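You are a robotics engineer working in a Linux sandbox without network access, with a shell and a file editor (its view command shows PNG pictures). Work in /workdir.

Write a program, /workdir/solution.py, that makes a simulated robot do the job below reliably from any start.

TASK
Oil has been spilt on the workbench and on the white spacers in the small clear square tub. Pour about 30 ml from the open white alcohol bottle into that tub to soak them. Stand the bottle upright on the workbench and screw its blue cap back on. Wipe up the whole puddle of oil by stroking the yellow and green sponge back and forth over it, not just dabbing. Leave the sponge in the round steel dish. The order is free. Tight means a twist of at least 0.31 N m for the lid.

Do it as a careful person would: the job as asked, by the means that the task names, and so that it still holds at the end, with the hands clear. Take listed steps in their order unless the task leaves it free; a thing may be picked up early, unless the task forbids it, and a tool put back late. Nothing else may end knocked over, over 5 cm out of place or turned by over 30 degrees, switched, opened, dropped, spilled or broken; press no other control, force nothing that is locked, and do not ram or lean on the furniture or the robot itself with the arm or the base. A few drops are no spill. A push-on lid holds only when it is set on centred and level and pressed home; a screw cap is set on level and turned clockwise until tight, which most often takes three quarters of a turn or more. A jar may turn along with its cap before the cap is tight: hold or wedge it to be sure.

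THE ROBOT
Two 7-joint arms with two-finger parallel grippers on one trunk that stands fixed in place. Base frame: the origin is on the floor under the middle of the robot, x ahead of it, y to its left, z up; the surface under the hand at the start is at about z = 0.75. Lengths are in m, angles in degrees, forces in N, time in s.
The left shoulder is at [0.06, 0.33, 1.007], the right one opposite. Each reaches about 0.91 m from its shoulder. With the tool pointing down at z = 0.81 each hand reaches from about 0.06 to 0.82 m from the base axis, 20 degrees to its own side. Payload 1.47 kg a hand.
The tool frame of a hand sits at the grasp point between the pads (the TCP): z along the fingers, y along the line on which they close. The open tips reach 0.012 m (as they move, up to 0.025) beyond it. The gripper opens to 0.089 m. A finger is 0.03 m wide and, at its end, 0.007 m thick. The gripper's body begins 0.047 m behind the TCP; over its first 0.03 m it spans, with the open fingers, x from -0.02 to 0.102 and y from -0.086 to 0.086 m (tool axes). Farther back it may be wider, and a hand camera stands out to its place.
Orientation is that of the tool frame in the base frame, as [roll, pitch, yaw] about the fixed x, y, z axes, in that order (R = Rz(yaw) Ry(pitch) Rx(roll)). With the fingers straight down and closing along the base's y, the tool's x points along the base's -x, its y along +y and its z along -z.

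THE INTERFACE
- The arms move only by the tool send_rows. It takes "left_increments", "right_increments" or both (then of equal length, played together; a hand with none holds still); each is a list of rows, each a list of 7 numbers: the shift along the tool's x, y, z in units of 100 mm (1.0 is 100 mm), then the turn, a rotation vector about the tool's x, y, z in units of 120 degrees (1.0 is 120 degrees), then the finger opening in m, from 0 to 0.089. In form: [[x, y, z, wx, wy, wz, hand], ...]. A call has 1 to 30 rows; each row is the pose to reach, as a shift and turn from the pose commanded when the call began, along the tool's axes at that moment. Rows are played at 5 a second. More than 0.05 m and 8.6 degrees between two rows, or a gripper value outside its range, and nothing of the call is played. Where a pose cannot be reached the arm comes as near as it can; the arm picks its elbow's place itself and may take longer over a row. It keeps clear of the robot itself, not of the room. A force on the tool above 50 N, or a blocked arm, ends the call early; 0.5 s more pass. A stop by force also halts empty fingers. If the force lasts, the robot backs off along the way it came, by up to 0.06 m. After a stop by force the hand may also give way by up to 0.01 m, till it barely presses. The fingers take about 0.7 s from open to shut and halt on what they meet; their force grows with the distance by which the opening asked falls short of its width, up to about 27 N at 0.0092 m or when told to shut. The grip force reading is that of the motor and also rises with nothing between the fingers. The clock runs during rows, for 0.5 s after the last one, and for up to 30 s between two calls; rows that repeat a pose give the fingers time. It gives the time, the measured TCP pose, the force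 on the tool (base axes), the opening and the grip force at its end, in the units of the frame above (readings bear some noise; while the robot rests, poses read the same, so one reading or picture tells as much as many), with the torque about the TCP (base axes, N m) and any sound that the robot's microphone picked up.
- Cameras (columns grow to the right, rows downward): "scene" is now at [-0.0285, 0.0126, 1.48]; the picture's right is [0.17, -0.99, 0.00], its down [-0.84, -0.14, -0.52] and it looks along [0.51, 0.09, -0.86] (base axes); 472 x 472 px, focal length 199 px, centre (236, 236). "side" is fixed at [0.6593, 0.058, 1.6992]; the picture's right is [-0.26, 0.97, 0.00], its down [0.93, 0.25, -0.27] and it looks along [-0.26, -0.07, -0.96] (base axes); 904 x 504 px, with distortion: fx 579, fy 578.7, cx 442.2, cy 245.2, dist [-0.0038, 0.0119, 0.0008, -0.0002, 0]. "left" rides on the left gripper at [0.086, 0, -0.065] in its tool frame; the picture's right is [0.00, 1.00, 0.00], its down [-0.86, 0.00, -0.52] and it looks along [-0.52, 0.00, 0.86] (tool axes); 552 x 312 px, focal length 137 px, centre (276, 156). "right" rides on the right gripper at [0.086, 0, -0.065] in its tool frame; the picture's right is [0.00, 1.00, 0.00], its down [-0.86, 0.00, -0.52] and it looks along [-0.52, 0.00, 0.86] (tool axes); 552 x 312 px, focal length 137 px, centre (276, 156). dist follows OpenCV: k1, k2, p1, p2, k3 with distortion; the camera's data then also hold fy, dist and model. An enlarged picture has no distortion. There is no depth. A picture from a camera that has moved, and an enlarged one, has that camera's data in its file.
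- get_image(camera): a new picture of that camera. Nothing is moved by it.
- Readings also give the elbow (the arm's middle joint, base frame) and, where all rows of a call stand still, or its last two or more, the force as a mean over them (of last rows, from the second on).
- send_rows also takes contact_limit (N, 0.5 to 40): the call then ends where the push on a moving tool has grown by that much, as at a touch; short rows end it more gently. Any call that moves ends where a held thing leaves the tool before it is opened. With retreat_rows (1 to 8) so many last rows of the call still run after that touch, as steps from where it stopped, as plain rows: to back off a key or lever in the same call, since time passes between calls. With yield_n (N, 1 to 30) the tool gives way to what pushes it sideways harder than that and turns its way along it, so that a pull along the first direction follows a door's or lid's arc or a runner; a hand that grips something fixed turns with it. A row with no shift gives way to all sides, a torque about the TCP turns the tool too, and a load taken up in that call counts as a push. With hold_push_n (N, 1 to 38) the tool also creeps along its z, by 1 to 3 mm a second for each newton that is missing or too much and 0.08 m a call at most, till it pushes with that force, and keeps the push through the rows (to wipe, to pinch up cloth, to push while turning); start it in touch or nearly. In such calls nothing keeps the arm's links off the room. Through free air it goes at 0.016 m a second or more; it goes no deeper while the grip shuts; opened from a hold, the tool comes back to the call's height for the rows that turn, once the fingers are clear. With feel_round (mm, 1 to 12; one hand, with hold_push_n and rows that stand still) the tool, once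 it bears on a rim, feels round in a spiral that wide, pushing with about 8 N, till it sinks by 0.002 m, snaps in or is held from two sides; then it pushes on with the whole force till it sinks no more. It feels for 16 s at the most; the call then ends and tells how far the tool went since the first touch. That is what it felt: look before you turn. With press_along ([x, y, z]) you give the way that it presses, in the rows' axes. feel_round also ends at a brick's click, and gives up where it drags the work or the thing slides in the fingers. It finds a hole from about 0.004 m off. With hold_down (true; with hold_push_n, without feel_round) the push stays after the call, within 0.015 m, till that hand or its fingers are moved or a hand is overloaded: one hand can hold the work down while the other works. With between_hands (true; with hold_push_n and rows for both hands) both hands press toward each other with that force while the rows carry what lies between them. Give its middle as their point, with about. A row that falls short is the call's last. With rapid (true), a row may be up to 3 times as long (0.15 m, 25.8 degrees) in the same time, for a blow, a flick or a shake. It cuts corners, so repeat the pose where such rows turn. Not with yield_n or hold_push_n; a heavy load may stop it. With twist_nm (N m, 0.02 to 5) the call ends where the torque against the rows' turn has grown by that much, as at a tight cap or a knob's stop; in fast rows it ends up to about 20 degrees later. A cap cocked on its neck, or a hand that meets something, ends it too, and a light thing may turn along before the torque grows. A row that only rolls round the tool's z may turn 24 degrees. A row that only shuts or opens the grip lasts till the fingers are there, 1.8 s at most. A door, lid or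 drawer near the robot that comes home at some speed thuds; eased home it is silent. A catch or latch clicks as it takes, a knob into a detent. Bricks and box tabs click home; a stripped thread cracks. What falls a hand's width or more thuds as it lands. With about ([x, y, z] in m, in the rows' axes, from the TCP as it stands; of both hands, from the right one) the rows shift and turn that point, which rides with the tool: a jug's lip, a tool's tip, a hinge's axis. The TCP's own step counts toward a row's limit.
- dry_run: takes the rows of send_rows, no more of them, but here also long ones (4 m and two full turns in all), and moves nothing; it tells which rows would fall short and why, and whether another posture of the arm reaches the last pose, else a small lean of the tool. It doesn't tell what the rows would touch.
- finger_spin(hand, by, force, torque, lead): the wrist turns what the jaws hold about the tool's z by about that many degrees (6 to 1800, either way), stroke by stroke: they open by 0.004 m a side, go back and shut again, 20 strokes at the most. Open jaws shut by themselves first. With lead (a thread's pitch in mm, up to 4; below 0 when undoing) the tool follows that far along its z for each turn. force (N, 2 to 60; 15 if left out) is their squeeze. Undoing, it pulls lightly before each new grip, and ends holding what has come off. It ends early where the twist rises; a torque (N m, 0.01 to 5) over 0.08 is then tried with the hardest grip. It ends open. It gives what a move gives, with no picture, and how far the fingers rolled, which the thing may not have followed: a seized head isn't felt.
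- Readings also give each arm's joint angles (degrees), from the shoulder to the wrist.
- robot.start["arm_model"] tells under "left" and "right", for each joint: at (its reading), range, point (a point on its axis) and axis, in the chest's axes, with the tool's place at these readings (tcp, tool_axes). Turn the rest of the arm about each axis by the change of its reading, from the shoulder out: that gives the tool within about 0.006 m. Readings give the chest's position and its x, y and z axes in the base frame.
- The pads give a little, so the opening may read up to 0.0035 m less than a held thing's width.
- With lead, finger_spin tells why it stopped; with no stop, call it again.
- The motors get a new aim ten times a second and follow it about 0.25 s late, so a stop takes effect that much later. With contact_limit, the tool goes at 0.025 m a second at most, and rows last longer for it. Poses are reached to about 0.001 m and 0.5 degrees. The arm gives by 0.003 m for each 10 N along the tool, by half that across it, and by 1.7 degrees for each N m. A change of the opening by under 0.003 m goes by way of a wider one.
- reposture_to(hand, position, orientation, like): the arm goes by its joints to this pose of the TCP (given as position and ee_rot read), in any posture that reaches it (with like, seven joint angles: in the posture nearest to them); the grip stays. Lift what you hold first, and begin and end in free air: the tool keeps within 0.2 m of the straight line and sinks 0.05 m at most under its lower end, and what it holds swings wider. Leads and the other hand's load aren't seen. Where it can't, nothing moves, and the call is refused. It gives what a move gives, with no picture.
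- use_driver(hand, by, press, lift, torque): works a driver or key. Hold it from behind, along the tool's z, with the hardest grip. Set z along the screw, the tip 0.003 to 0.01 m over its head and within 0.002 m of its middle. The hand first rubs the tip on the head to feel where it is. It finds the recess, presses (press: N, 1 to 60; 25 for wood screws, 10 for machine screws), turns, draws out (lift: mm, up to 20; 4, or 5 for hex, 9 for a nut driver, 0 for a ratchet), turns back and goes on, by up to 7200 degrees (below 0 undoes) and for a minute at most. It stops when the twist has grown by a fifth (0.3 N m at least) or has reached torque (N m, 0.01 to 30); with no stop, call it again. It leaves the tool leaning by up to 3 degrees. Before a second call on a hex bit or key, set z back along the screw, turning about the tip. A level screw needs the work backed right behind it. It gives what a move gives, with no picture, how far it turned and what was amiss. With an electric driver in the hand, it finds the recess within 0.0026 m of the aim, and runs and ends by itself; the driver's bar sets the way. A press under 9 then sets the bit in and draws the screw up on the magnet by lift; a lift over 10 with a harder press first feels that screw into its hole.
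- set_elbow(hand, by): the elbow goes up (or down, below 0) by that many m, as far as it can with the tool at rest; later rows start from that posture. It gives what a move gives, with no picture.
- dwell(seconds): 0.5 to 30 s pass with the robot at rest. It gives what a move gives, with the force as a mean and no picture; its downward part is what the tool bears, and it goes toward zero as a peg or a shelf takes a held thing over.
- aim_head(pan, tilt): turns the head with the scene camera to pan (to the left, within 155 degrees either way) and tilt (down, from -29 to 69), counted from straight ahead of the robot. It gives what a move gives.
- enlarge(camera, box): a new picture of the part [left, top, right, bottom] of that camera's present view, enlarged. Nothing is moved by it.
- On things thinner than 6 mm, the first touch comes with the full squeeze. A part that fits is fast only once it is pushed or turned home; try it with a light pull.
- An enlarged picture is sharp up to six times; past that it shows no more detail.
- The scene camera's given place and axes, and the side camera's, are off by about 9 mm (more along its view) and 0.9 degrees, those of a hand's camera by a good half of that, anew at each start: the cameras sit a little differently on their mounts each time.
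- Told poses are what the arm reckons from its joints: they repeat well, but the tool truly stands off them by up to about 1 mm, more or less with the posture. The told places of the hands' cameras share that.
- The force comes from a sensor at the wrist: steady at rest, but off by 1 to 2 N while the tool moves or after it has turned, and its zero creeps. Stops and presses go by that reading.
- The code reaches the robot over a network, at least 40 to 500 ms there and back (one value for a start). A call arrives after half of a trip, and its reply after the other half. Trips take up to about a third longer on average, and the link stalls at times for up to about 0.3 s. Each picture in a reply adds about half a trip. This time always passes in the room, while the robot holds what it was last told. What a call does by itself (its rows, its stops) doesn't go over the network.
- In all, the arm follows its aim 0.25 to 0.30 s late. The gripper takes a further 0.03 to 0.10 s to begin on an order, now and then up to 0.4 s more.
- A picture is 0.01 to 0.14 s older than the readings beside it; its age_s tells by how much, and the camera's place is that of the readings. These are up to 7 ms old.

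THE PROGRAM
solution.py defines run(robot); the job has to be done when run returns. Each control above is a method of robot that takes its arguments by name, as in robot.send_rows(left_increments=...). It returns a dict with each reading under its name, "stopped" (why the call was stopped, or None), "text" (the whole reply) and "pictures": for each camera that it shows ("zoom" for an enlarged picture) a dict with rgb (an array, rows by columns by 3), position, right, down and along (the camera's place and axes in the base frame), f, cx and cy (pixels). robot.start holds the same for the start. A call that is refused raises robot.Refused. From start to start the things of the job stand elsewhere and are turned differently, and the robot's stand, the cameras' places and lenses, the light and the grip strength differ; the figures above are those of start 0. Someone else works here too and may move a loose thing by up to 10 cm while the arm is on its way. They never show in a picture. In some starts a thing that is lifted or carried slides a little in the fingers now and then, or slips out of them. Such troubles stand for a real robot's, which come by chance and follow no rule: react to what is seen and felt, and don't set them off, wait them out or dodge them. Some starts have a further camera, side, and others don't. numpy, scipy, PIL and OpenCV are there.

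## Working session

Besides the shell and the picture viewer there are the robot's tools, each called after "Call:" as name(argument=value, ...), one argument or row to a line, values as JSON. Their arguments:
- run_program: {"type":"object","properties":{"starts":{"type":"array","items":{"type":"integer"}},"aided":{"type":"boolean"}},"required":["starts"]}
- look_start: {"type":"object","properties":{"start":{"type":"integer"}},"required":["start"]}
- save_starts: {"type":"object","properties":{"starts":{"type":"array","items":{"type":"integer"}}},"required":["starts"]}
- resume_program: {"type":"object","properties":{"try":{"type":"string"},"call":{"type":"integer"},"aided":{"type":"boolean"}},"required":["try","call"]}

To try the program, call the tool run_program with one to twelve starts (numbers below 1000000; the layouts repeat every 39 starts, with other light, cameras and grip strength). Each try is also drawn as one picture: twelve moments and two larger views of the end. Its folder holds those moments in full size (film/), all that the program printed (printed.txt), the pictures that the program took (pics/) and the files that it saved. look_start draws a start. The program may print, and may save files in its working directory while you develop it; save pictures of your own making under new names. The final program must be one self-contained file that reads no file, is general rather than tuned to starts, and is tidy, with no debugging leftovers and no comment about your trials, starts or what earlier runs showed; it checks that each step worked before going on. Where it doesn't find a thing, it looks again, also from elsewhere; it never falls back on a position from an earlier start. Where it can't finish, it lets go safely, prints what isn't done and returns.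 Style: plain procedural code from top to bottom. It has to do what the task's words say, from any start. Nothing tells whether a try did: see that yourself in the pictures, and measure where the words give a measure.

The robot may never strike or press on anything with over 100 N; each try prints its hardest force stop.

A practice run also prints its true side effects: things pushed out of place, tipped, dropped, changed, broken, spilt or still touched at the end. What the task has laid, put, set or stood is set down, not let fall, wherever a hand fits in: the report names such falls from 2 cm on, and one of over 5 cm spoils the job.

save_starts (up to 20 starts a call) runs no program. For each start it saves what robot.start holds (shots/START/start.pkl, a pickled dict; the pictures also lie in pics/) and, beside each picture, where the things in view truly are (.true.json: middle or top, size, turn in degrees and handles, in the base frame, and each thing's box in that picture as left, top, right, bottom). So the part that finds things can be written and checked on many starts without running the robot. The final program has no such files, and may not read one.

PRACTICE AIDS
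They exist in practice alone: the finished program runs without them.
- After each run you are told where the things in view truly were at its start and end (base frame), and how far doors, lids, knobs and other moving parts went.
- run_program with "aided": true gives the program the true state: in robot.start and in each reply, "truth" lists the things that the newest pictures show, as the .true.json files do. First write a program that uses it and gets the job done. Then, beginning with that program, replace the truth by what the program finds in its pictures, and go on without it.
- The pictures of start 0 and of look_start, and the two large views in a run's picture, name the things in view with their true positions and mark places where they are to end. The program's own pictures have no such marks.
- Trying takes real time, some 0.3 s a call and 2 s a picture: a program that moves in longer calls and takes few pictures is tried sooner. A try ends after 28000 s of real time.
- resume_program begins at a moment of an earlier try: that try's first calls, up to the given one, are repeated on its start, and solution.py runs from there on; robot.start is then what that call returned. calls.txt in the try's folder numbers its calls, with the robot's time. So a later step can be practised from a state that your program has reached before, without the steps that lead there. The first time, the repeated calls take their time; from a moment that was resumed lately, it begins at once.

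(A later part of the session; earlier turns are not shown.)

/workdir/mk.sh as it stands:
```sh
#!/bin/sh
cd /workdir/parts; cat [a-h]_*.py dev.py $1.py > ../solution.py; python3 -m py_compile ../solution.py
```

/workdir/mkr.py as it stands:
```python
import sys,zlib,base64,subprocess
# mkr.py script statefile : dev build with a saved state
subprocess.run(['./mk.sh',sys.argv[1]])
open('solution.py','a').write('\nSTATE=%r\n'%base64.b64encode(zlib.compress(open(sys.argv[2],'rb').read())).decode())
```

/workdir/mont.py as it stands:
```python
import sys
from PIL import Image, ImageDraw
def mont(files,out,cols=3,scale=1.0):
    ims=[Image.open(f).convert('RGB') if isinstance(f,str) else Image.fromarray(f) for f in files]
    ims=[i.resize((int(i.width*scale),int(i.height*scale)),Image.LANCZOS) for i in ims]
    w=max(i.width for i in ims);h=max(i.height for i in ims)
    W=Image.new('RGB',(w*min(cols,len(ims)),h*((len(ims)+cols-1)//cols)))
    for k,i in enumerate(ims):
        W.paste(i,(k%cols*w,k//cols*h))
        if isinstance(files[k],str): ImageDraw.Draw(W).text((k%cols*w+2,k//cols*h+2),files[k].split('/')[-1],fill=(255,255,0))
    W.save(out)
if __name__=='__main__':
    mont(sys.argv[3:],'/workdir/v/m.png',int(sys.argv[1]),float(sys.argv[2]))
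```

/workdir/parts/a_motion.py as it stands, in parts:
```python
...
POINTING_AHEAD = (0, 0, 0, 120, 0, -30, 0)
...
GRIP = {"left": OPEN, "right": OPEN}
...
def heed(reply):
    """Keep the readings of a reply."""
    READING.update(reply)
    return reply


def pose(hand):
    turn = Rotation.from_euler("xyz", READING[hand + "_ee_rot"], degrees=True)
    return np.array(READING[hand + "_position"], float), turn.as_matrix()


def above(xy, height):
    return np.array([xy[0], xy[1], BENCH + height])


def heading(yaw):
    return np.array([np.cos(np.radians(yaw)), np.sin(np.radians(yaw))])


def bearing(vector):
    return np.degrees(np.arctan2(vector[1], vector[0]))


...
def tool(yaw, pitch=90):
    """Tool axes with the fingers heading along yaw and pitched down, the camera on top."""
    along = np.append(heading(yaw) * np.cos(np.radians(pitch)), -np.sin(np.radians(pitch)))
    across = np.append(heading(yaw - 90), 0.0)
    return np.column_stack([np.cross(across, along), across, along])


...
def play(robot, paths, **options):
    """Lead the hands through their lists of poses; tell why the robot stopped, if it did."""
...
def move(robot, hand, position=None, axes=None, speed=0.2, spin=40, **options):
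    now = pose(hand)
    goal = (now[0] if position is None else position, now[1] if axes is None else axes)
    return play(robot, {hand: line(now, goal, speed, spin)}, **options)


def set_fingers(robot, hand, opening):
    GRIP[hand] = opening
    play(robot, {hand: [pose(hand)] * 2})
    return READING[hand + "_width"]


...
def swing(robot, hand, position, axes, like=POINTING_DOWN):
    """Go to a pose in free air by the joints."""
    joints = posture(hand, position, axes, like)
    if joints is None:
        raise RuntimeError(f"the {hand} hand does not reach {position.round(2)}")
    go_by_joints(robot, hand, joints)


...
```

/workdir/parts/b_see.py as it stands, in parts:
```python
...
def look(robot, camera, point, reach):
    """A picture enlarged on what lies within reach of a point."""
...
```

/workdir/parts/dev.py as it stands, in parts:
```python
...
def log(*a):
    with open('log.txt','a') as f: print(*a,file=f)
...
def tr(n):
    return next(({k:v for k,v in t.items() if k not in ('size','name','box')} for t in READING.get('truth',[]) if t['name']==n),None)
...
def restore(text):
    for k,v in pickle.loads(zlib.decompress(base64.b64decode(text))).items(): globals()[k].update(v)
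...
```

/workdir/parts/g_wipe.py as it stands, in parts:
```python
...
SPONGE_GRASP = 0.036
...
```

View /workdir/v/m.png

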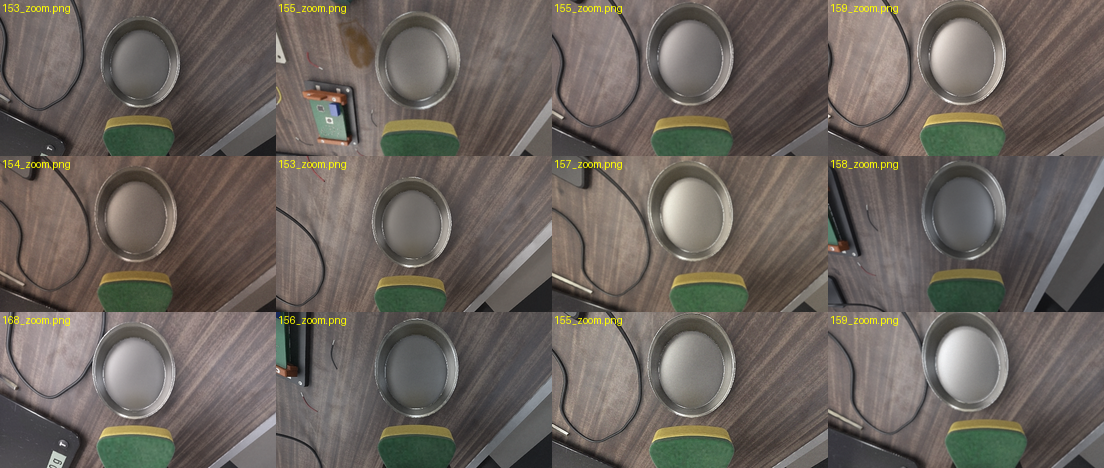

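```bash
cd /workdir && tail -13 runs/026_start216/calls.txt | tr '\n' ';'; echo; tail -13 runs/026_start7830/calls.txt | tr '\n' ';'
cat > parts/s7.py <<'E'
def main(robot):
    restore(STATE); heed(robot.start); GRIP['right']=0.028
    xy=pose('right')[0][:2]; yaw=bearing(pose('right')[1][:,0])
    swing(robot,'left',above(xy+0.27*heading(130),0.2),tool(-50,35),POINTING_AHEAD)
    move(robot,'left',above(xy+0.2*heading(150),0.07),tool(-30,35))
    k=[0]
    def shot():
        cv2.imwrite('side%d.png'%k[0],look(robot,'left',above(xy,0.04),0.06)['rgb'][...,::-1]); k[0]+=1
        heed(robot.get_image(camera='left')); log('TRUE',tr('sponge'),tr('steel parts dish'))
    def over(h,rock=0,ahead=0): return above(xy+ahead*heading(yaw),h),tool(yaw,90+rock)
    rocking = zip(np.linspace(0.065, SPONGE_GRASP, 40), 12 * np.sin(np.linspace(0, 8 * np.pi, 40)))
    play(robot, {"right": [over(0.08), over(0.07)] + [over(*step) for step in rocking]})
    shot()
    set_fingers(robot, "right", 0.072)
    move(robot,'right',*over(0.11)); set_fingers(robot,'right',0.03); shot()
    for s in (-1,1):
        move(robot,'right',*over(0.1,0,s*0.03))
        move(robot,'right',*over(0.065,0,s*0.03),speed=0.05)
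        move(robot,'right',*over(0.05,0,s*0.012),speed=0.02); shot()
        move(robot,'right',*over(0.1,0,s*0.012)); shot()
E
python3 mkr.py s7 $(ls runs/026_start216/state1??.pkl | tail -1)
```

```text
124 293.4 s send_rows;125 294.9 s send_rows;126 301.5 s send_rows;127 304.5 s send_rows;128 306.9 s send_rows;129 308.1 s send_rows;130 309.6 s send_rows;131 311.9 s send_rows;132 313.1 s send_rows;133 314.6 s send_rows;134 314.7 s enlarge;135 316.2 s send_rows;136 318.4 s reposture_to;
127 310.6 s send_rows;128 312.2 s send_rows;129 318.8 s send_rows;130 321.8 s send_rows;131 324.2 s send_rows;132 325.4 s send_rows;133 326.8 s send_rows;134 329.1 s send_rows;135 330.4 s send_rows;136 332.6 s send_rows;137 332.6 s enlarge;138 334.1 s send_rows;139 336.4 s reposture_to;
```

Call:
resume_program(
  try="026_start216",
  call=125,
  aided=true,
)

```text
start 216: the program ran to its end; ended at 328 s after 27 calls; force stops 0; side effects: none; picture: runs/027_start216/film.png
truly, at the start (base frame, m): alcohol bottle middle [0.48, 0.1, 0.824], turned -90.0 degrees; small tub middle [0.48, 0.22, 0.771], turned -90.0 degrees; workbench top [0.72, -0.15, 0.75], turned -90.0 degrees; sponge middle [0.46, -0.2, 0.766]; steel parts dish middle [0.59, -0.17, 0.765], turned -90.0 degrees; nylon spacer middle [0.468, 0.208, 0.76], turned -90.0 degrees; nylon spacer middle [0.468, 0.232, 0.76], turned -90.0 degrees; nylon spacer middle [0.482, 0.22, 0.76], turned -90.0 degrees; lid middle [0.41, 0.04, 0.758], turned -90.0 degrees; bench scale tare button middle [0.624, 0.08, 0.769], slid to -0.0 (shut 0.0, open 0.002); pack checker middle [0.666, 0.272, 0.769], turned -90.0 degrees; wire offcut middle [0.664, -0.226, 0.751], turned -33.0 degrees; wire offcut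 middle [0.635, -0.31, 0.751], turned -69.0 degrees; bench scale middle [0.71, 0.135, 0.759], turned -90.0 degrees; green motor driver board middle [0.7, -0.305, 0.775], turned -90.0 degrees; board holder middle [0.7, -0.305, 0.763], turned -90.0 degrees
truly, at the end (base frame, m): alcohol bottle middle [0.496, 0.369, 0.824], turned -55.0 degrees; small tub middle [0.48, 0.22, 0.771], turned -90.0 degrees; workbench top [0.72, -0.15, 0.75], turned -90.0 degrees; sponge middle [0.585, -0.166, 0.78]; steel parts dish middle [0.585, -0.167, 0.765], turned -94.0 degrees; wire offcut middle [0.664, -0.226, 0.751], turned -33.0 degrees; wire offcut middle [0.635, -0.31, 0.751], turned -69.0 degrees; green motor driver board middle [0.7, -0.305, 0.775], turned -90.0 degrees; board holder middle [0.7, -0.305, 0.763], turned -90.0 degrees; iron cord middle [0.717, -0.06, 0.757]; sprung jaw of the board holder middle [0.7, -0.343, 0.769], slid to 0.0038 (shut 0.0, open 0.014); soldering iron middle [0.821, -0.17, 0.792], turned -90.0 degrees; wire offcut middle [0.774, -0.239, 0.751], turned -19.0 degrees; iron stand middle [0.81, -0.17, 0.779], turned -90.0 degrees; short red lead middle [0.715, -0.387, 0.751], turned -110.0 degrees; bench scale tare button middle [0.624, 0.08, 0.769], slid to -0.0 (shut 0.0, open 0.002)
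truly, parts that move: bench scale tare button slides from 0 (shut) to 2 (open) mm: -0 at the start, -0 to -0 on the way, -0 at the end; sprung jaw of the board holder slides from 0 (shut) to 14 (open) mm: 3.8 at the start, 3.8 to 3.8 on the way, 3.8 at the end; top drawer unit drawer slides from 0 (shut) to 455 (open) mm: 0 at the start, 0 to 0 on the way, 0 at the end
```

```bash
cd /workdir && grep '^#.* R \|TRUE' runs/027_start216/log.txt | sed "s/, / /g; s/send_ //; s/ q .*//; s/'//g" | cut -c1-130; python3 mont.py 3 0.65 runs/027_start216/side*.png
```

```text
#3  t 305.0 R [0.5904 -0.1663 0.7999] [-180 -11 -58] F [-1.8 1.7 8.1] Mz 0.01 w 31.4 12.1
#4  t 308.1 R [0.5925 -0.1677 0.7949] [-180 0 -58] F [-0.8 -0.4 13.0] Mz 0.0 w 31.7 13.7
TRUE {centre: [0.592 -0.167 0.776] corners: [[0.639 -0.182 0.786] [0.599 -0.12 0.783] [0.546 -0.15 0.781] [0.587 -0.216 0.776]] to
#7  t 310.9 R [0.5934 -0.1662 0.7983] [-179 0 -58] F [0.0 0.1 -0.2] Mz 0.01 w 72.3 0.1
#8  t 312.1 R [0.5876 -0.1742 0.8478] [179 0 -59] F [-0.2 0.2 -0.2] Mz 0.0 w 72.3 0.0
#9  t 314.0 R [0.5868 -0.174 0.8474] [179 0 -58] F [0.0 0.1 -0.1] Mz -0.01 w 30.4 0.1
TRUE {centre: [0.591 -0.167 0.785] corners: [[0.64 -0.188 0.789] [0.593 -0.115 0.793] [0.541 -0.147 0.798] [0.591 -0.222 0.787]] t
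#12  t 315.3 R [0.5748 -0.1449 0.85] [180 0 -59] F [0.2 0.0 -0.2] Mz 0.01 w 30.4 0.1
#13  t 316.9 R [0.5745 -0.1448 0.8167] [-180 0 -58] F [0.3 0.0 4.0] Mz 0.02 w 30.4 0.3
#14  t 319.7 R [0.5834 -0.1543 0.806] [-180 0 -58] F [-3.5 5.0 12.0] Mz -0.01 w 30.7 1.6
TRUE {centre: [0.596 -0.172 0.775] corners: [[0.64 -0.188 0.788] [0.6 -0.123 0.777] [0.549 -0.153 0.774] [0.594 -0.223 0.788]] top
#17  t 321.3 R [0.5836 -0.1656 0.8428] [179 0 -58] F [-0.1 0.0 -0.1] Mz 0.0 w 30.1 0.0
TRUE {centre: [0.596 -0.18 0.781] corners: [[0.644 -0.203 0.791] [0.599 -0.126 0.789] [0.547 -0.159 0.786] [0.594 -0.234 0.791]] t
#20  t 322.7 R [0.6057 -0.1967 0.8499] [180 0 -58] F [-0.1 0.1 0.1] Mz 0.02 w 30.1 0.1
#21  t 324.3 R [0.6057 -0.195 0.817] [-180 0 -58] F [-0.7 0.3 3.1] Mz 0.01 w 30.1 0.2
#22  t 326.5 R [0.6021 -0.1849 0.8073] [-179 0 -59] F [2.6 -5.0 12.3] Mz 0.02 w 30.4 0.9
TRUE {centre: [0.595 -0.175 0.774] corners: [[0.641 -0.193 0.787] [0.598 -0.125 0.787] [0.549 -0.156 0.786] [0.592 -0.226 0.776]] 
#25  t 328.1 R [0.5911 -0.1767 0.8415] [180 0 -58] F [0.1 0.1 0.2] Mz 0.0 w 30.1 0.1
TRUE {centre: [0.585 -0.166 0.78] corners: [[0.634 -0.186 0.787] [0.587 -0.113 0.791] [0.537 -0.143 0.79] [0.583 -0.22 0.787]] top
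```

View /workdir/v/m.png

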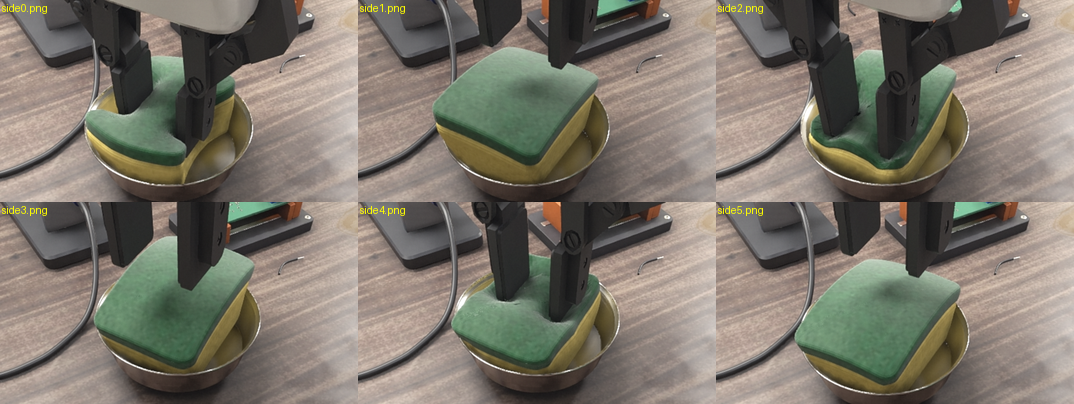

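```bash
cd /workdir && ls && ls parts && wc -l parts/*.py && cat mk.sh && cat parts/a_motion.py
```

```text
__pycache__
data.py
dump.py
e1.py
e2.py
e3.py
e4.py
e5.py
e6.py
ed.py
ev.py
kin.py
lg.py
lib.py
mk.sh
mkr.py
mont.py
parts
parts_v1
pics
pourlog.sh
runs
shots
solution.py
start0
t1.py
t10.py
t11.py
t12.py
t13.py
t14.py
t15.py
t16.py
t2.py
t3.py
t4.py
t5.py
t6.py
t7.py
t8.py
t9.py
v
a_motion.py
b_see.py
c_find.py
d_survey.py
dev.py
e_pour.py
f_cap.py
full.py
fullw.py
g_wipe.py
h_run.py
s1.py
s2.py
s3.py
s4.py
s5.py
s6.py
s7.py
  175 parts/a_motion.py
  128 parts/b_see.py
  111 parts/c_find.py
  117 parts/d_survey.py
   61 parts/dev.py
  201 parts/e_pour.py
  155 parts/f_cap.py
   10 parts/full.py
   11 parts/fullw.py
  177 parts/g_wipe.py
   41 parts/h_run.py
   13 parts/s1.py
   37 parts/s2.py
   15 parts/s3.py
   16 parts/s4.py
   13 parts/s5.py
   21 parts/s6.py
   20 parts/s7.py
 1322 total
#!/bin/sh
cd /workdir/parts; cat [a-h]_*.py dev.py $1.py > ../solution.py; python3 -m py_compile ../solution.py
"""Soak the spacers in alcohol, cap the bottle, wipe up the oil and leave the sponge in the dish."""
from itertools import takewhile

import cv2
import numpy as np
from scipy import ndimage
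from scipy.optimize import least_squares
from scipy.spatial.transform import Rotation

BENCH = 0.75
HIGH = 0.25
OPEN = 0.089
HOVER_REACH = 0.66
UP = np.array([0.0, 0.0, 1.0])
SIDE = {"left": 1, "right": -1}
SHOULDER = {"left": np.array([0.06, 0.33]), "right": np.array([0.06, -0.33])}
POINTING_DOWN = (0, 0, 0, 120, 0, 60, 0)
POINTING_AHEAD = (0, 0, 0, 120, 0, -30, 0)
CAMERA_UNDERNEATH = (60, 30, -60, 135, 20, -25, -160)

READING = {}
GRIP = {"left": OPEN, "right": OPEN}


# ---------------------------------------------------------------- moving

def heed(reply):
    """Keep the readings of a reply."""
    READING.update(reply)
    return reply


def pose(hand):
    turn = Rotation.from_euler("xyz", READING[hand + "_ee_rot"], degrees=True)
    return np.array(READING[hand + "_position"], float), turn.as_matrix()


def above(xy, height):
    return np.array([xy[0], xy[1], BENCH + height])


def heading(yaw):
    return np.array([np.cos(np.radians(yaw)), np.sin(np.radians(yaw))])


def bearing(vector):
    return np.degrees(np.arctan2(vector[1], vector[0]))


def turned(axis, degrees):
    return Rotation.from_rotvec(np.radians(degrees) * np.asarray(axis, float)).as_matrix()


def tool(yaw, pitch=90):
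    """Tool axes with the fingers heading along yaw and pitched down, the camera on top."""
    along = np.append(heading(yaw) * np.cos(np.radians(pitch)), -np.sin(np.radians(pitch)))
    across = np.append(heading(yaw - 90), 0.0)
    return np.column_stack([np.cross(across, along), across, along])


def arm_frames(hand, joints):
    """The tool pose, and a point and the axis of every joint, at these joint angles."""
    model = READING["arm_model"][hand]
    axes, origin = np.eye(3), np.array(READING["chest position"], float)
    points, directions = [], []
    for point, axis, angle in zip(np.array(model["point"]), np.array(model["axis"]), joints - model["at"]):
        points.append(axes @ point + origin)
        directions.append(axes @ axis)
        turn = turned(axis, angle)
        origin = origin + axes @ (point - turn @ point)
        axes = axes @ turn
    return axes @ model["tcp"] + origin, axes @ np.transpose(model["tool_axes"]), np.array(points), np.array(directions)


def posture(hand, position, axes, like):
    """Joint angles that reach a pose with the arm like this, turned toward it; or None."""
    joints = like - SIDE[hand] * bearing(position[:2] - SHOULDER[hand]) * np.eye(7)[0]
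    low, high = np.transpose(READING["arm_model"][hand]["range"]) + [[10], [-10]]
    for _ in range(100):
        tip, tip_axes, points, directions = arm_frames(hand, joints)
        error = np.append(position - tip, 0.3 * Rotation.from_matrix(axes @ tip_axes.T).as_rotvec())
        excess = np.radians(np.clip(joints, low, high) - joints)
        if np.linalg.norm(error) < 5e-4 and np.abs(excess).max() < 0.02:
            return joints
        jacobian = np.vstack([np.cross(directions, tip - points).T, 0.3 * directions.T, np.diag(excess != 0)])
        step = np.degrees(jacobian.T @ np.linalg.solve(jacobian @ jacobian.T + 1e-4 * np.eye(13), np.append(error, excess)))
        joints = joints + step * min(1, 15 / np.abs(step).max())
    return None


def line(start, end, speed=0.2, spin=40):
    """The poses, five a second, of a straight move that eases in and out."""
    shift = end[0] - start[0]
    turn = Rotation.from_matrix(start[1].T @ end[1]).as_rotvec()
    rows = 5 * max(np.linalg.norm(shift) / speed, np.degrees(np.linalg.norm(turn)) / spin)
    steps = np.r_[0.5, np.ones(int(rows)), 0.4] if rows > 0.5 else np.ones(1)
    return [(start[0] + part * shift, start[1] @ Rotation.from_rotvec(part * turn).as_matrix())
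            for part in np.cumsum(steps) / steps.sum()]


def play(robot, paths, **options):
    """Lead the hands through their lists of poses; tell why the robot stopped, if it did."""
    length = max(len(path) for path in paths.values())
    paths = {hand: [pose(hand)] + path + path[-1:] * (length - len(path)) for hand, path in paths.items()}
    for first in range(0, length, 30):
        rows = {}
        for hand, path in paths.items():
            origin, base = path[first]
            rows[hand + "_increments"] = [
                np.r_[10 * base.T @ (position - origin),
                      Rotation.from_matrix(base.T @ axes).as_rotvec(degrees=True) / 120, GRIP[hand]].tolist()
                for position, axes in path[first + 1:first + 31]]
        if heed(robot.send_rows(**rows, **options))["stopped"]:
            break
    return READING["stopped"]


def move(robot, hand, position=None, axes=None, speed=0.2, spin=40, **options):
    now = pose(hand)
    goal = (now[0] if position is None else position, now[1] if axes is None else axes)
    return play(robot, {hand: line(now, goal, speed, spin)}, **options)


def set_fingers(robot, hand, opening):
    GRIP[hand] = opening
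    play(robot, {hand: [pose(hand)] * 2})
    return READING[hand + "_width"]


def go_by_joints(robot, hand, joints, halvings=2):
    """Take up a posture; where the robot finds no way there, go by the posture halfway."""
    position, axes = arm_frames(hand, joints)[:2]
    try:
        heed(robot.reposture_to(hand=hand, position=position.tolist(), like=joints.tolist(),
                                orientation=Rotation.from_matrix(axes).as_euler("xyz", degrees=True).tolist()))
    except robot.Refused:
        halfway = (joints + READING[hand + "_joint angles"]) / 2
        if not halvings or arm_frames(hand, halfway)[0][2] < BENCH + 0.15:
            raise
        go_by_joints(robot, hand, halfway, halvings - 1)
        go_by_joints(robot, hand, joints, halvings - 1)


def swing(robot, hand, position, axes, like=POINTING_DOWN):
    """Go to a pose in free air by the joints."""
    joints = posture(hand, position, axes, like)
    if joints is None:
        raise RuntimeError(f"the {hand} hand does not reach {position.round(2)}")
    go_by_joints(robot, hand, joints)


def within_reach(hand, xy):
    """The place nearest to xy over which a hand can hover."""
    reach = xy - SHOULDER[hand]
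    return SHOULDER[hand] + reach * min(1, HOVER_REACH / np.linalg.norm(reach))


def hover(robot, hand, xy, yaw, height=HIGH):
    """Raise a hand and swing it, pointing down, to a place high over xy."""
    roll = (yaw - bearing(xy - SHOULDER[hand]) + 180) % 360 - 180
    rise(robot, hand, height)
    swing(robot, hand, above(within_reach(hand, xy), height), tool(yaw), POINTING_DOWN[:6] + (SIDE[hand] * roll,))


def leaning(hand, xy):
    """The turn by which a hand that points down has to lean to reach xy."""
    reach = xy - SHOULDER[hand]
    return turned(np.append(heading(bearing(reach) - 90), 0), max(0, 250 * (np.linalg.norm(reach) - 0.7)))


def rise(robot, hand, height=HIGH):
    """Raise a hand straight up; a stop on the way, as when something leaves the fingers, does not end this."""
    for _ in range(3):
        if pose(hand)[0][2] < BENCH + height - 0.01:
            move(robot, hand, above(pose(hand)[0], height))
```

```bash
cd /workdir && cat parts/g_wipe.py parts/h_run.py parts/dev.py; cat parts/s7* ; cat parts/full*
```

```text
# ---------------------------------------------------------------- wiping

SPONGE_GRASP = 0.036
SPONGE_SQUEEZE = 0.045
LEAST_PUDDLE = 300


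def holds_sponge():
    return 0 < GRIP["right"] <= SPONGE_SQUEEZE and READING["right_grasp_force"] > 1.5


def pick_sponge(robot):
    """Take the sponge across its width with the right hand and lift it."""
    for _ in range(8):
        xy, yaw = locate(robot, "sponge")
        yaw = (yaw + 90) % 180 - 90
        rise(robot, "right")
        set_fingers(robot, "right", OPEN)
        hover(robot, "right", xy, yaw)
        move(robot, "right", above(xy, SPONGE_GRASP + 0.06))
        if has_moved(robot, "sponge", "right"):
            continue
        xy, axes = WHERE["sponge"][0], tool(yaw + (WHERE["sponge"][1] - yaw + 90) % 180 - 90)
        if not move(robot, "right", above(xy, SPONGE_GRASP), axes, contact_limit=5):
            set_fingers(robot, "right", SPONGE_SQUEEZE)
            move(robot, "right", above(xy, SPONGE_GRASP + 0.065), axes, speed=0.06)
            if holds_sponge():
                return
    raise RuntimeError("the sponge could not be picked up")


def sponge_is_lost():
    """Whether the sponge has left the hand; it is then to be looked for under the hand."""
    if not holds_sponge():
        WHERE["sponge"] = pose("right")[0][:2], bearing(pose("right")[1][:, 0])
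    return not holds_sponge()


def sponge_room(xy, height, yaw, *ignored):
    """The clearance of the right hand with the sponge in it."""
    sponge = above(xy, height) + box_points((-0.048, -0.033, 0), (0.048, 0.033, SPONGE_GRASP)) @ tool(yaw).T
    return clearance(np.vstack([sponge, hand_points(above(xy, height), tool(yaw), SPONGE_SQUEEZE)]), "sponge", *ignored)


def plan_strokes(oil):
    """Strokes (yaw, start, end) across the sponge's width that cover the oil and a margin round it several times."""
    middle = oil.mean(axis=0)
    cells = grid((0, 0), 0.15, 0.005).reshape(-1, 2)
    cells = cells[np.linalg.norm(middle + cells[:, None] - oil[::3], axis=2).min(axis=1) < 0.016]
    lanes = []
    for yaw in range(-90, 91, 15):
        along, across = cells @ heading(yaw), cells @ heading(yaw + 90)
        for offset in np.arange(along.min() + 0.01, along.max(), 0.008):
            steps = np.arange(min(across.min(), -0.04) + 0.005, max(across.max(), 0.04), 0.01)
            places = middle + offset * heading(yaw) + steps[:, None] * heading(yaw + 90)
            stretches, _ = ndimage.label([sponge_room(xy, SPONGE_GRASP, yaw) > 0.003 for xy in places])
            free = stretches == 1 + np.bincount(stretches, minlength=2)[1:].argmax()
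            if free.sum() > 5:
                rubbed = (abs(along - offset) < 0.04) & (abs(across - steps[free].mean()) < np.ptp(steps[free]) / 2 + 0.015)
                lanes.append((rubbed, yaw, places[free][0], places[free][-1]))
    dirt, strokes = np.ones(len(cells)), []
    while lanes and len(strokes) < 6:
        rubbed, *stroke = max(lanes, key=lambda lane: dirt[lane[0]].sum())
        if len(strokes) > 2 and dirt[rubbed].max() < 1:
            break
        strokes.append(stroke)
        dirt[rubbed] *= 0.002
    return strokes


def rub(robot, yaw, start, end):
    """Press the sponge on the bench and stroke it back and forth four times between two places."""
    middle = (start + end) / 2
    for height, speed in ((0.11, 0.2), (SPONGE_GRASP, 0.07)):
        if holds_sponge():
            move(robot, "right", above(middle, height), tool(yaw), speed)
    if holds_sponge():
        swings = np.sin(np.linspace(0, 8 * np.pi, 61)[1:])
        play(robot, {"right": [(above(middle + part * (end - middle), SPONGE_GRASP), tool(yaw)) for part in swings]},
             hold_push_n=5)
        rise(robot, "right", 0.11)


def oil_left(robot, oil):
    """What is still to be seen of the oil."""
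    middle = oil.mean(axis=0)
    cells = grid(middle, 0.12, 0.002)
    surface = bench_map([look(robot, camera, above(middle, 0), 0.14) for camera in ("scene", "left")], cells)
    rest = cells[oil_patch(surface, bare_wood(surface))]
    return rest[np.linalg.norm(rest[:, None] - oil, axis=2).min(axis=1) < 0.02]


def find_oil(robot):
    """The puddle as first seen, or else as new overviews show it."""
    if len(BENCH_MAP["oil"]) > LEAST_PUDDLE:
        return BENCH_MAP["oil"]
    for views in fresh_views(robot):
        surface = bench_map(views, BENCH_MAP["cells"])
        patch = oil_patch(surface, bare_wood(surface))
        if patch.sum() > LEAST_PUDDLE:
            return BENCH_MAP["cells"][patch]
    raise RuntimeError("the oil is nowhere to be seen")


def wipe_oil(robot):
    """Stroke the sponge over the puddle till none of it shows."""
    park(robot, "left")
    oil = find_oil(robot)
    for _ in range(6):
        strokes = sorted(plan_strokes(oil), key=lambda stroke: stroke[0])
        if not holds_sponge():
            pick_sponge(robot)
        if not carry(robot, "right", "sponge", oil.mean(axis=0), tool(0)):
            hover(robot, "right", oil.mean(axis=0), 0)
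        for stroke in strokes:
            rub(robot, *stroke)
        if sponge_is_lost():
            continue
        park(robot, "right")
        oil = oil_left(robot, oil)
        if not len(oil):
            return
    raise RuntimeError("some oil is left")


def wedge_sponge(robot, xy, yaw):
    """Squeeze the sponge, rock it down into the dish, which is a little too small for it, and press it home."""
    lean = leaning("right", xy)

    def over_dish(height, rock=0):
        return above(xy, 0) + lean @ (height * UP), lean @ tool(yaw, 90 + rock)

    move(robot, "right", *over_dish(0.09))
    set_fingers(robot, "right", 0.028)
    if sponge_is_lost():
        return
    rocking = zip(np.linspace(0.065, SPONGE_GRASP, 40), 12 * np.sin(np.linspace(0, 8 * np.pi, 40)))
    play(robot, {"right": [over_dish(0.08), over_dish(0.07)] + [over_dish(*step) for step in rocking]})
    set_fingers(robot, "right", 0.072)
    WHERE["sponge"] = xy, yaw
    move(robot, "right", *over_dish(0.1))
    set_fingers(robot, "right", 0.03)
    move(robot, "right", *over_dish(0.05), contact_limit=10)
    move(robot, "right", *over_dish(0.12))
    GRIP["right"] = OPEN


def leave_sponge(robot):
    """Put the sponge into the dish and see that it stays there."""
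    for _ in range(6):
        xy = locate(robot, "dish")[0]
        if not holds_sponge():
            pick_sponge(robot)
        yaw = max(bearing(xy - SHOULDER["right"]) + np.array([-75, 75, -50, 50, 0]), key=lambda yaw: min(
            0.03, sponge_room(xy, SPONGE_GRASP, yaw, "dish"), sponge_room(viewpoint("right", xy, yaw), 0.14, yaw)))
        beside = viewpoint("right", xy, yaw)
        hover(robot, "right", beside, yaw)
        move(robot, "right", above(beside, 0.14))
        if sponge_is_lost() or has_moved(robot, "dish", "right"):
            continue
        wedge_sponge(robot, WHERE["dish"][0], yaw)
        move(robot, "right", above(beside, 0.16), tool(yaw))
        if sits_in_dish(look(robot, "right", above(xy, 0.03), 0.08)):
            return
    raise RuntimeError("the sponge could not be put into the dish")


def sits_in_dish(picture):
    """Whether the dish's rim still shows at its place, with the sponge amid it."""
    xy, (rim, radius, _, _) = WHERE["dish"][0], OUTLINES["dish"][0]
    cells = grid(xy, 0.07, 0.001)
    fit, _ = outline_fits("dish", picture, cells, [0])
    sponge = np.nanmean(tints(picture, ring(xy, 0.02), rim + 0.018)[:, GREEN] > 0.15)
    log('INDISH %.2f %.2f' % (fit[np.linalg.norm(cells - xy, axis=2) < 0.012].max(), sponge))
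    return fit[np.linalg.norm(cells - xy, axis=2) < 0.012].max() > 0.2 and sponge > 0.9


# ---------------------------------------------------------------- the job

def clear_hands(robot):
    """Set down whatever the hands still hold and take them away."""
    if GRIP["left"] == 0:
        rise(robot, "left")
    if GRIP["right"] == 0:
        free_bottle(robot)
    if holds_sponge():
        hover(robot, "right", WHERE["sponge"][0], (WHERE["sponge"][1] + 90) % 180 - 90)
        move(robot, "right", above(WHERE["sponge"][0], SPONGE_GRASP + 0.003), contact_limit=4)
        set_fingers(robot, "right", OPEN)
    park(robot, "right")
    if holds_cap():
        lay_cap_down(robot)
    elif GRIP["left"] == 0:
        stand_bottle(robot)
    park(robot, "left")


def attempt(robot, step, what):
    """Do a step of the job; where it cannot be finished, say so."""
    try:
        step(robot)
    except (RuntimeError, robot.Refused) as trouble:
        print(f"Not done: {what} ({trouble}).")
        return False
    return True


def run(robot):
    heed(robot.start)
    if not attempt(robot, survey, "any of the job"):
        return
    for step, what in ((soak_spacers, "pouring 30 ml into the tub"), (cap_bottle, "screwing the cap on"),
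                       (wipe_oil, "wiping up the oil"), (leave_sponge, "leaving the sponge in the dish")):
        if not attempt(robot, step, what):
            attempt(robot, clear_hands, "letting go")
    attempt(robot, clear_hands, "taking the hands away")


# ---- development only
import pickle,base64,zlib,traceback,warnings
warnings.simplefilter('ignore')
np.set_printoptions(precision=4,suppress=True,linewidth=200)
def log(*a):
    with open('log.txt','a') as f: print(*a,file=f)
class Logged:
    def __init__(s,r): s.r=r; s.start=r.start; s.Refused=r.Refused; s.n=0
    def __getattr__(s,name):
        f=getattr(s.r,name)
        def g(**kw):
            s.n+=1
            try: r=f(**kw)
            except s.Refused as e:
                log('#%d'%s.n,name,'REFUSED',e); raise
            hs=[h for h in ('left','right') if h+'_increments' in kw or kw.get('hand')==h]
            opt={k:v for k,v in kw.items() if not k.endswith('increments') and k not in('position','orientation','like','hand')}
            if not hs or hs[0]+'_position' not in r: log('#%d'%s.n,name,opt)
            else:
              for h in hs:
                log('#%d'%s.n,name[:5],opt or '','t',r['t'],h[0].upper(),r[h+'_position'],[round(x) for x in r[h+'_ee_rot']],'F',r[h+'_contact_force'],'Mz',r[h+'_ft_torque'][2],'w',round(1000*r[h+'_width'],1),r[h+'_grasp_force'],'q',[int(x) for x in r[h+'_joint angles']],'EL %.2f'%r['left_elbow'][1] if r['left_elbow'][1]>0.42 else '',(r.get('stopped') or '')[:110],r.get('heard') or '')
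              for l in r['text'].split('\n'):
                if l and not l.startswith(('t:','left_','right_','chest','head','left joints','right joints','truth','heard')) and l!=r.get('stopped'): log('    >>',l[:200])
            return r
        return g
def tr(n):
    return next(({k:v for k,v in t.items() if k not in ('size','name','box')} for t in READING.get('truth',[]) if t['name']==n),None)
def traced(name):
    f=globals()[name]
    def g(*a,**k):
        r=f(*a,**k)
        if name=='spot': log('  spot',a[0],a[1]['camera'],a[3],r and '%.2f %s %d'%r) if (r or a[3]<0.2) else None
        else: log('==',name,*[x for x in a if isinstance(x,str)],'->',r if not isinstance(r,dict) else '')
        return r
    globals()[name]=g
for n in 'spot fresh_views survey pick_bottle pour stand_bottle pick_cap lay_cap_down find_mouth steady_bottle seat_cap screw_cap looks_capped cap_bottle pick_sponge plan_strokes wipe_oil oil_left leave_sponge clear_hands'.split():
    if n in globals(): traced(n)
def save(robot):
    pickle.dump((MOUNT,WOOD),open('mount.pkl','wb'))
    pickle.dump(dict(MOUNT=MOUNT,WOOD=WOOD,WHERE=WHERE,GRIP=GRIP,BENCH_MAP=BENCH_MAP,READING={'arm_model':READING['arm_model']},LENS={k:dict(v,rgb=v['rgb']*0) for k,v in LENS.items()}),open('state%d.pkl'%robot.n,'wb'))
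def restore(text):
    for k,v in pickle.loads(zlib.decompress(base64.b64decode(text))).items(): globals()[k].update(v)
def weigh(robot,bench=None):
    if bench is None: c=BENCH_MAP['cells'][BENCH_MAP['bare']]; bench=np.array([c[:,0].min()+0.378,c[:,1].max()-0.698]); bench=np.round((bench-[0.02,0])/0.05)*0.05+[0.02,0]
    xy=bench+[-0.03,0.285]; R=tool(0,35)
    swing(robot,'left',above(xy,0.21),R,POINTING_AHEAD)
    move(robot,'right',above(bench+[-0.1,0],0.2))
    move(robot,'left',above(xy,0.115),R,speed=0.1)
    move(robot,'left',above(xy,0.09),R,speed=0.012,contact_limit=3)
    set_fingers(robot,'left',0.075); robot.dwell(seconds=0.6)
    p=look(robot,'right',above(bench+[-0.095,0.285],0.018),0.03); cv2.imwrite('scale.png',p['rgb'][...,::-1])
    set_fingers(robot,'left',0)
    move(robot,'left',above(xy,0.21),R,speed=0.08)
    park(robot,'right')
main=run
def run(robot):
    robot=Logged(robot)
    try: main(robot)
    except Exception as e: log(traceback.format_exc()); print('EXC',repr(e))
def main(robot):
    restore(STATE); heed(robot.start); GRIP['right']=0.028
    xy=pose('right')[0][:2]; yaw=bearing(pose('right')[1][:,0])
    swing(robot,'left',above(xy+0.27*heading(130),0.2),tool(-50,35),POINTING_AHEAD)
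    move(robot,'left',above(xy+0.2*heading(150),0.07),tool(-30,35))
    k=[0]
    def shot():
        cv2.imwrite('side%d.png'%k[0],look(robot,'left',above(xy,0.04),0.06)['rgb'][...,::-1]); k[0]+=1
        heed(robot.get_image(camera='left')); log('TRUE',tr('sponge'),tr('steel parts dish'))
    def over(h,rock=0,ahead=0): return above(xy+ahead*heading(yaw),h),tool(yaw,90+rock)
    rocking = zip(np.linspace(0.065, SPONGE_GRASP, 40), 12 * np.sin(np.linspace(0, 8 * np.pi, 40)))
    play(robot, {"right": [over(0.08), over(0.07)] + [over(*step) for step in rocking]})
    shot()
    set_fingers(robot, "right", 0.072)
    move(robot,'right',*over(0.11)); set_fingers(robot,'right',0.03); shot()
    for s in (-1,1):
        move(robot,'right',*over(0.1,0,s*0.03))
        move(robot,'right',*over(0.065,0,s*0.03),speed=0.05)
        move(robot,'right',*over(0.05,0,s*0.012),speed=0.02); shot()
        move(robot,'right',*over(0.1,0,s*0.012)); shot()
def after(name,extra):
    f=globals()[name]
    def g(robot,*a):
        r=f(robot,*a); extra(robot); return r
    globals()[name]=g
def see_oil(robot):
    cv2.imwrite('oil%d.png'%robot.n,look(robot,'scene',above(BENCH_MAP['oil'].mean(0),0),0.1)['rgb'][...,::-1])
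after('survey',lambda r:(log(WHERE),save(r),see_oil(r)))
after('soak_spacers',save); after('cap_bottle',save)
after('wipe_oil',lambda r:(save(r),see_oil(r)))
def after(name,extra):
    f=globals()[name]
    def g(robot,*a):
        r=f(robot,*a); extra(robot); return r
    globals()[name]=g
def see_oil(robot):
    cv2.imwrite('oil%d.png'%robot.n,look(robot,'scene',above(BENCH_MAP['oil'].mean(0),0),0.1)['rgb'][...,::-1])
after('survey',lambda r:(log(WHERE),save(r),see_oil(r)))
after('soak_spacers',save); after('cap_bottle',save)
after('wipe_oil',lambda r:(save(r),see_oil(r)))
after('pour',lambda r: holds_bottle() and weigh(r))
```

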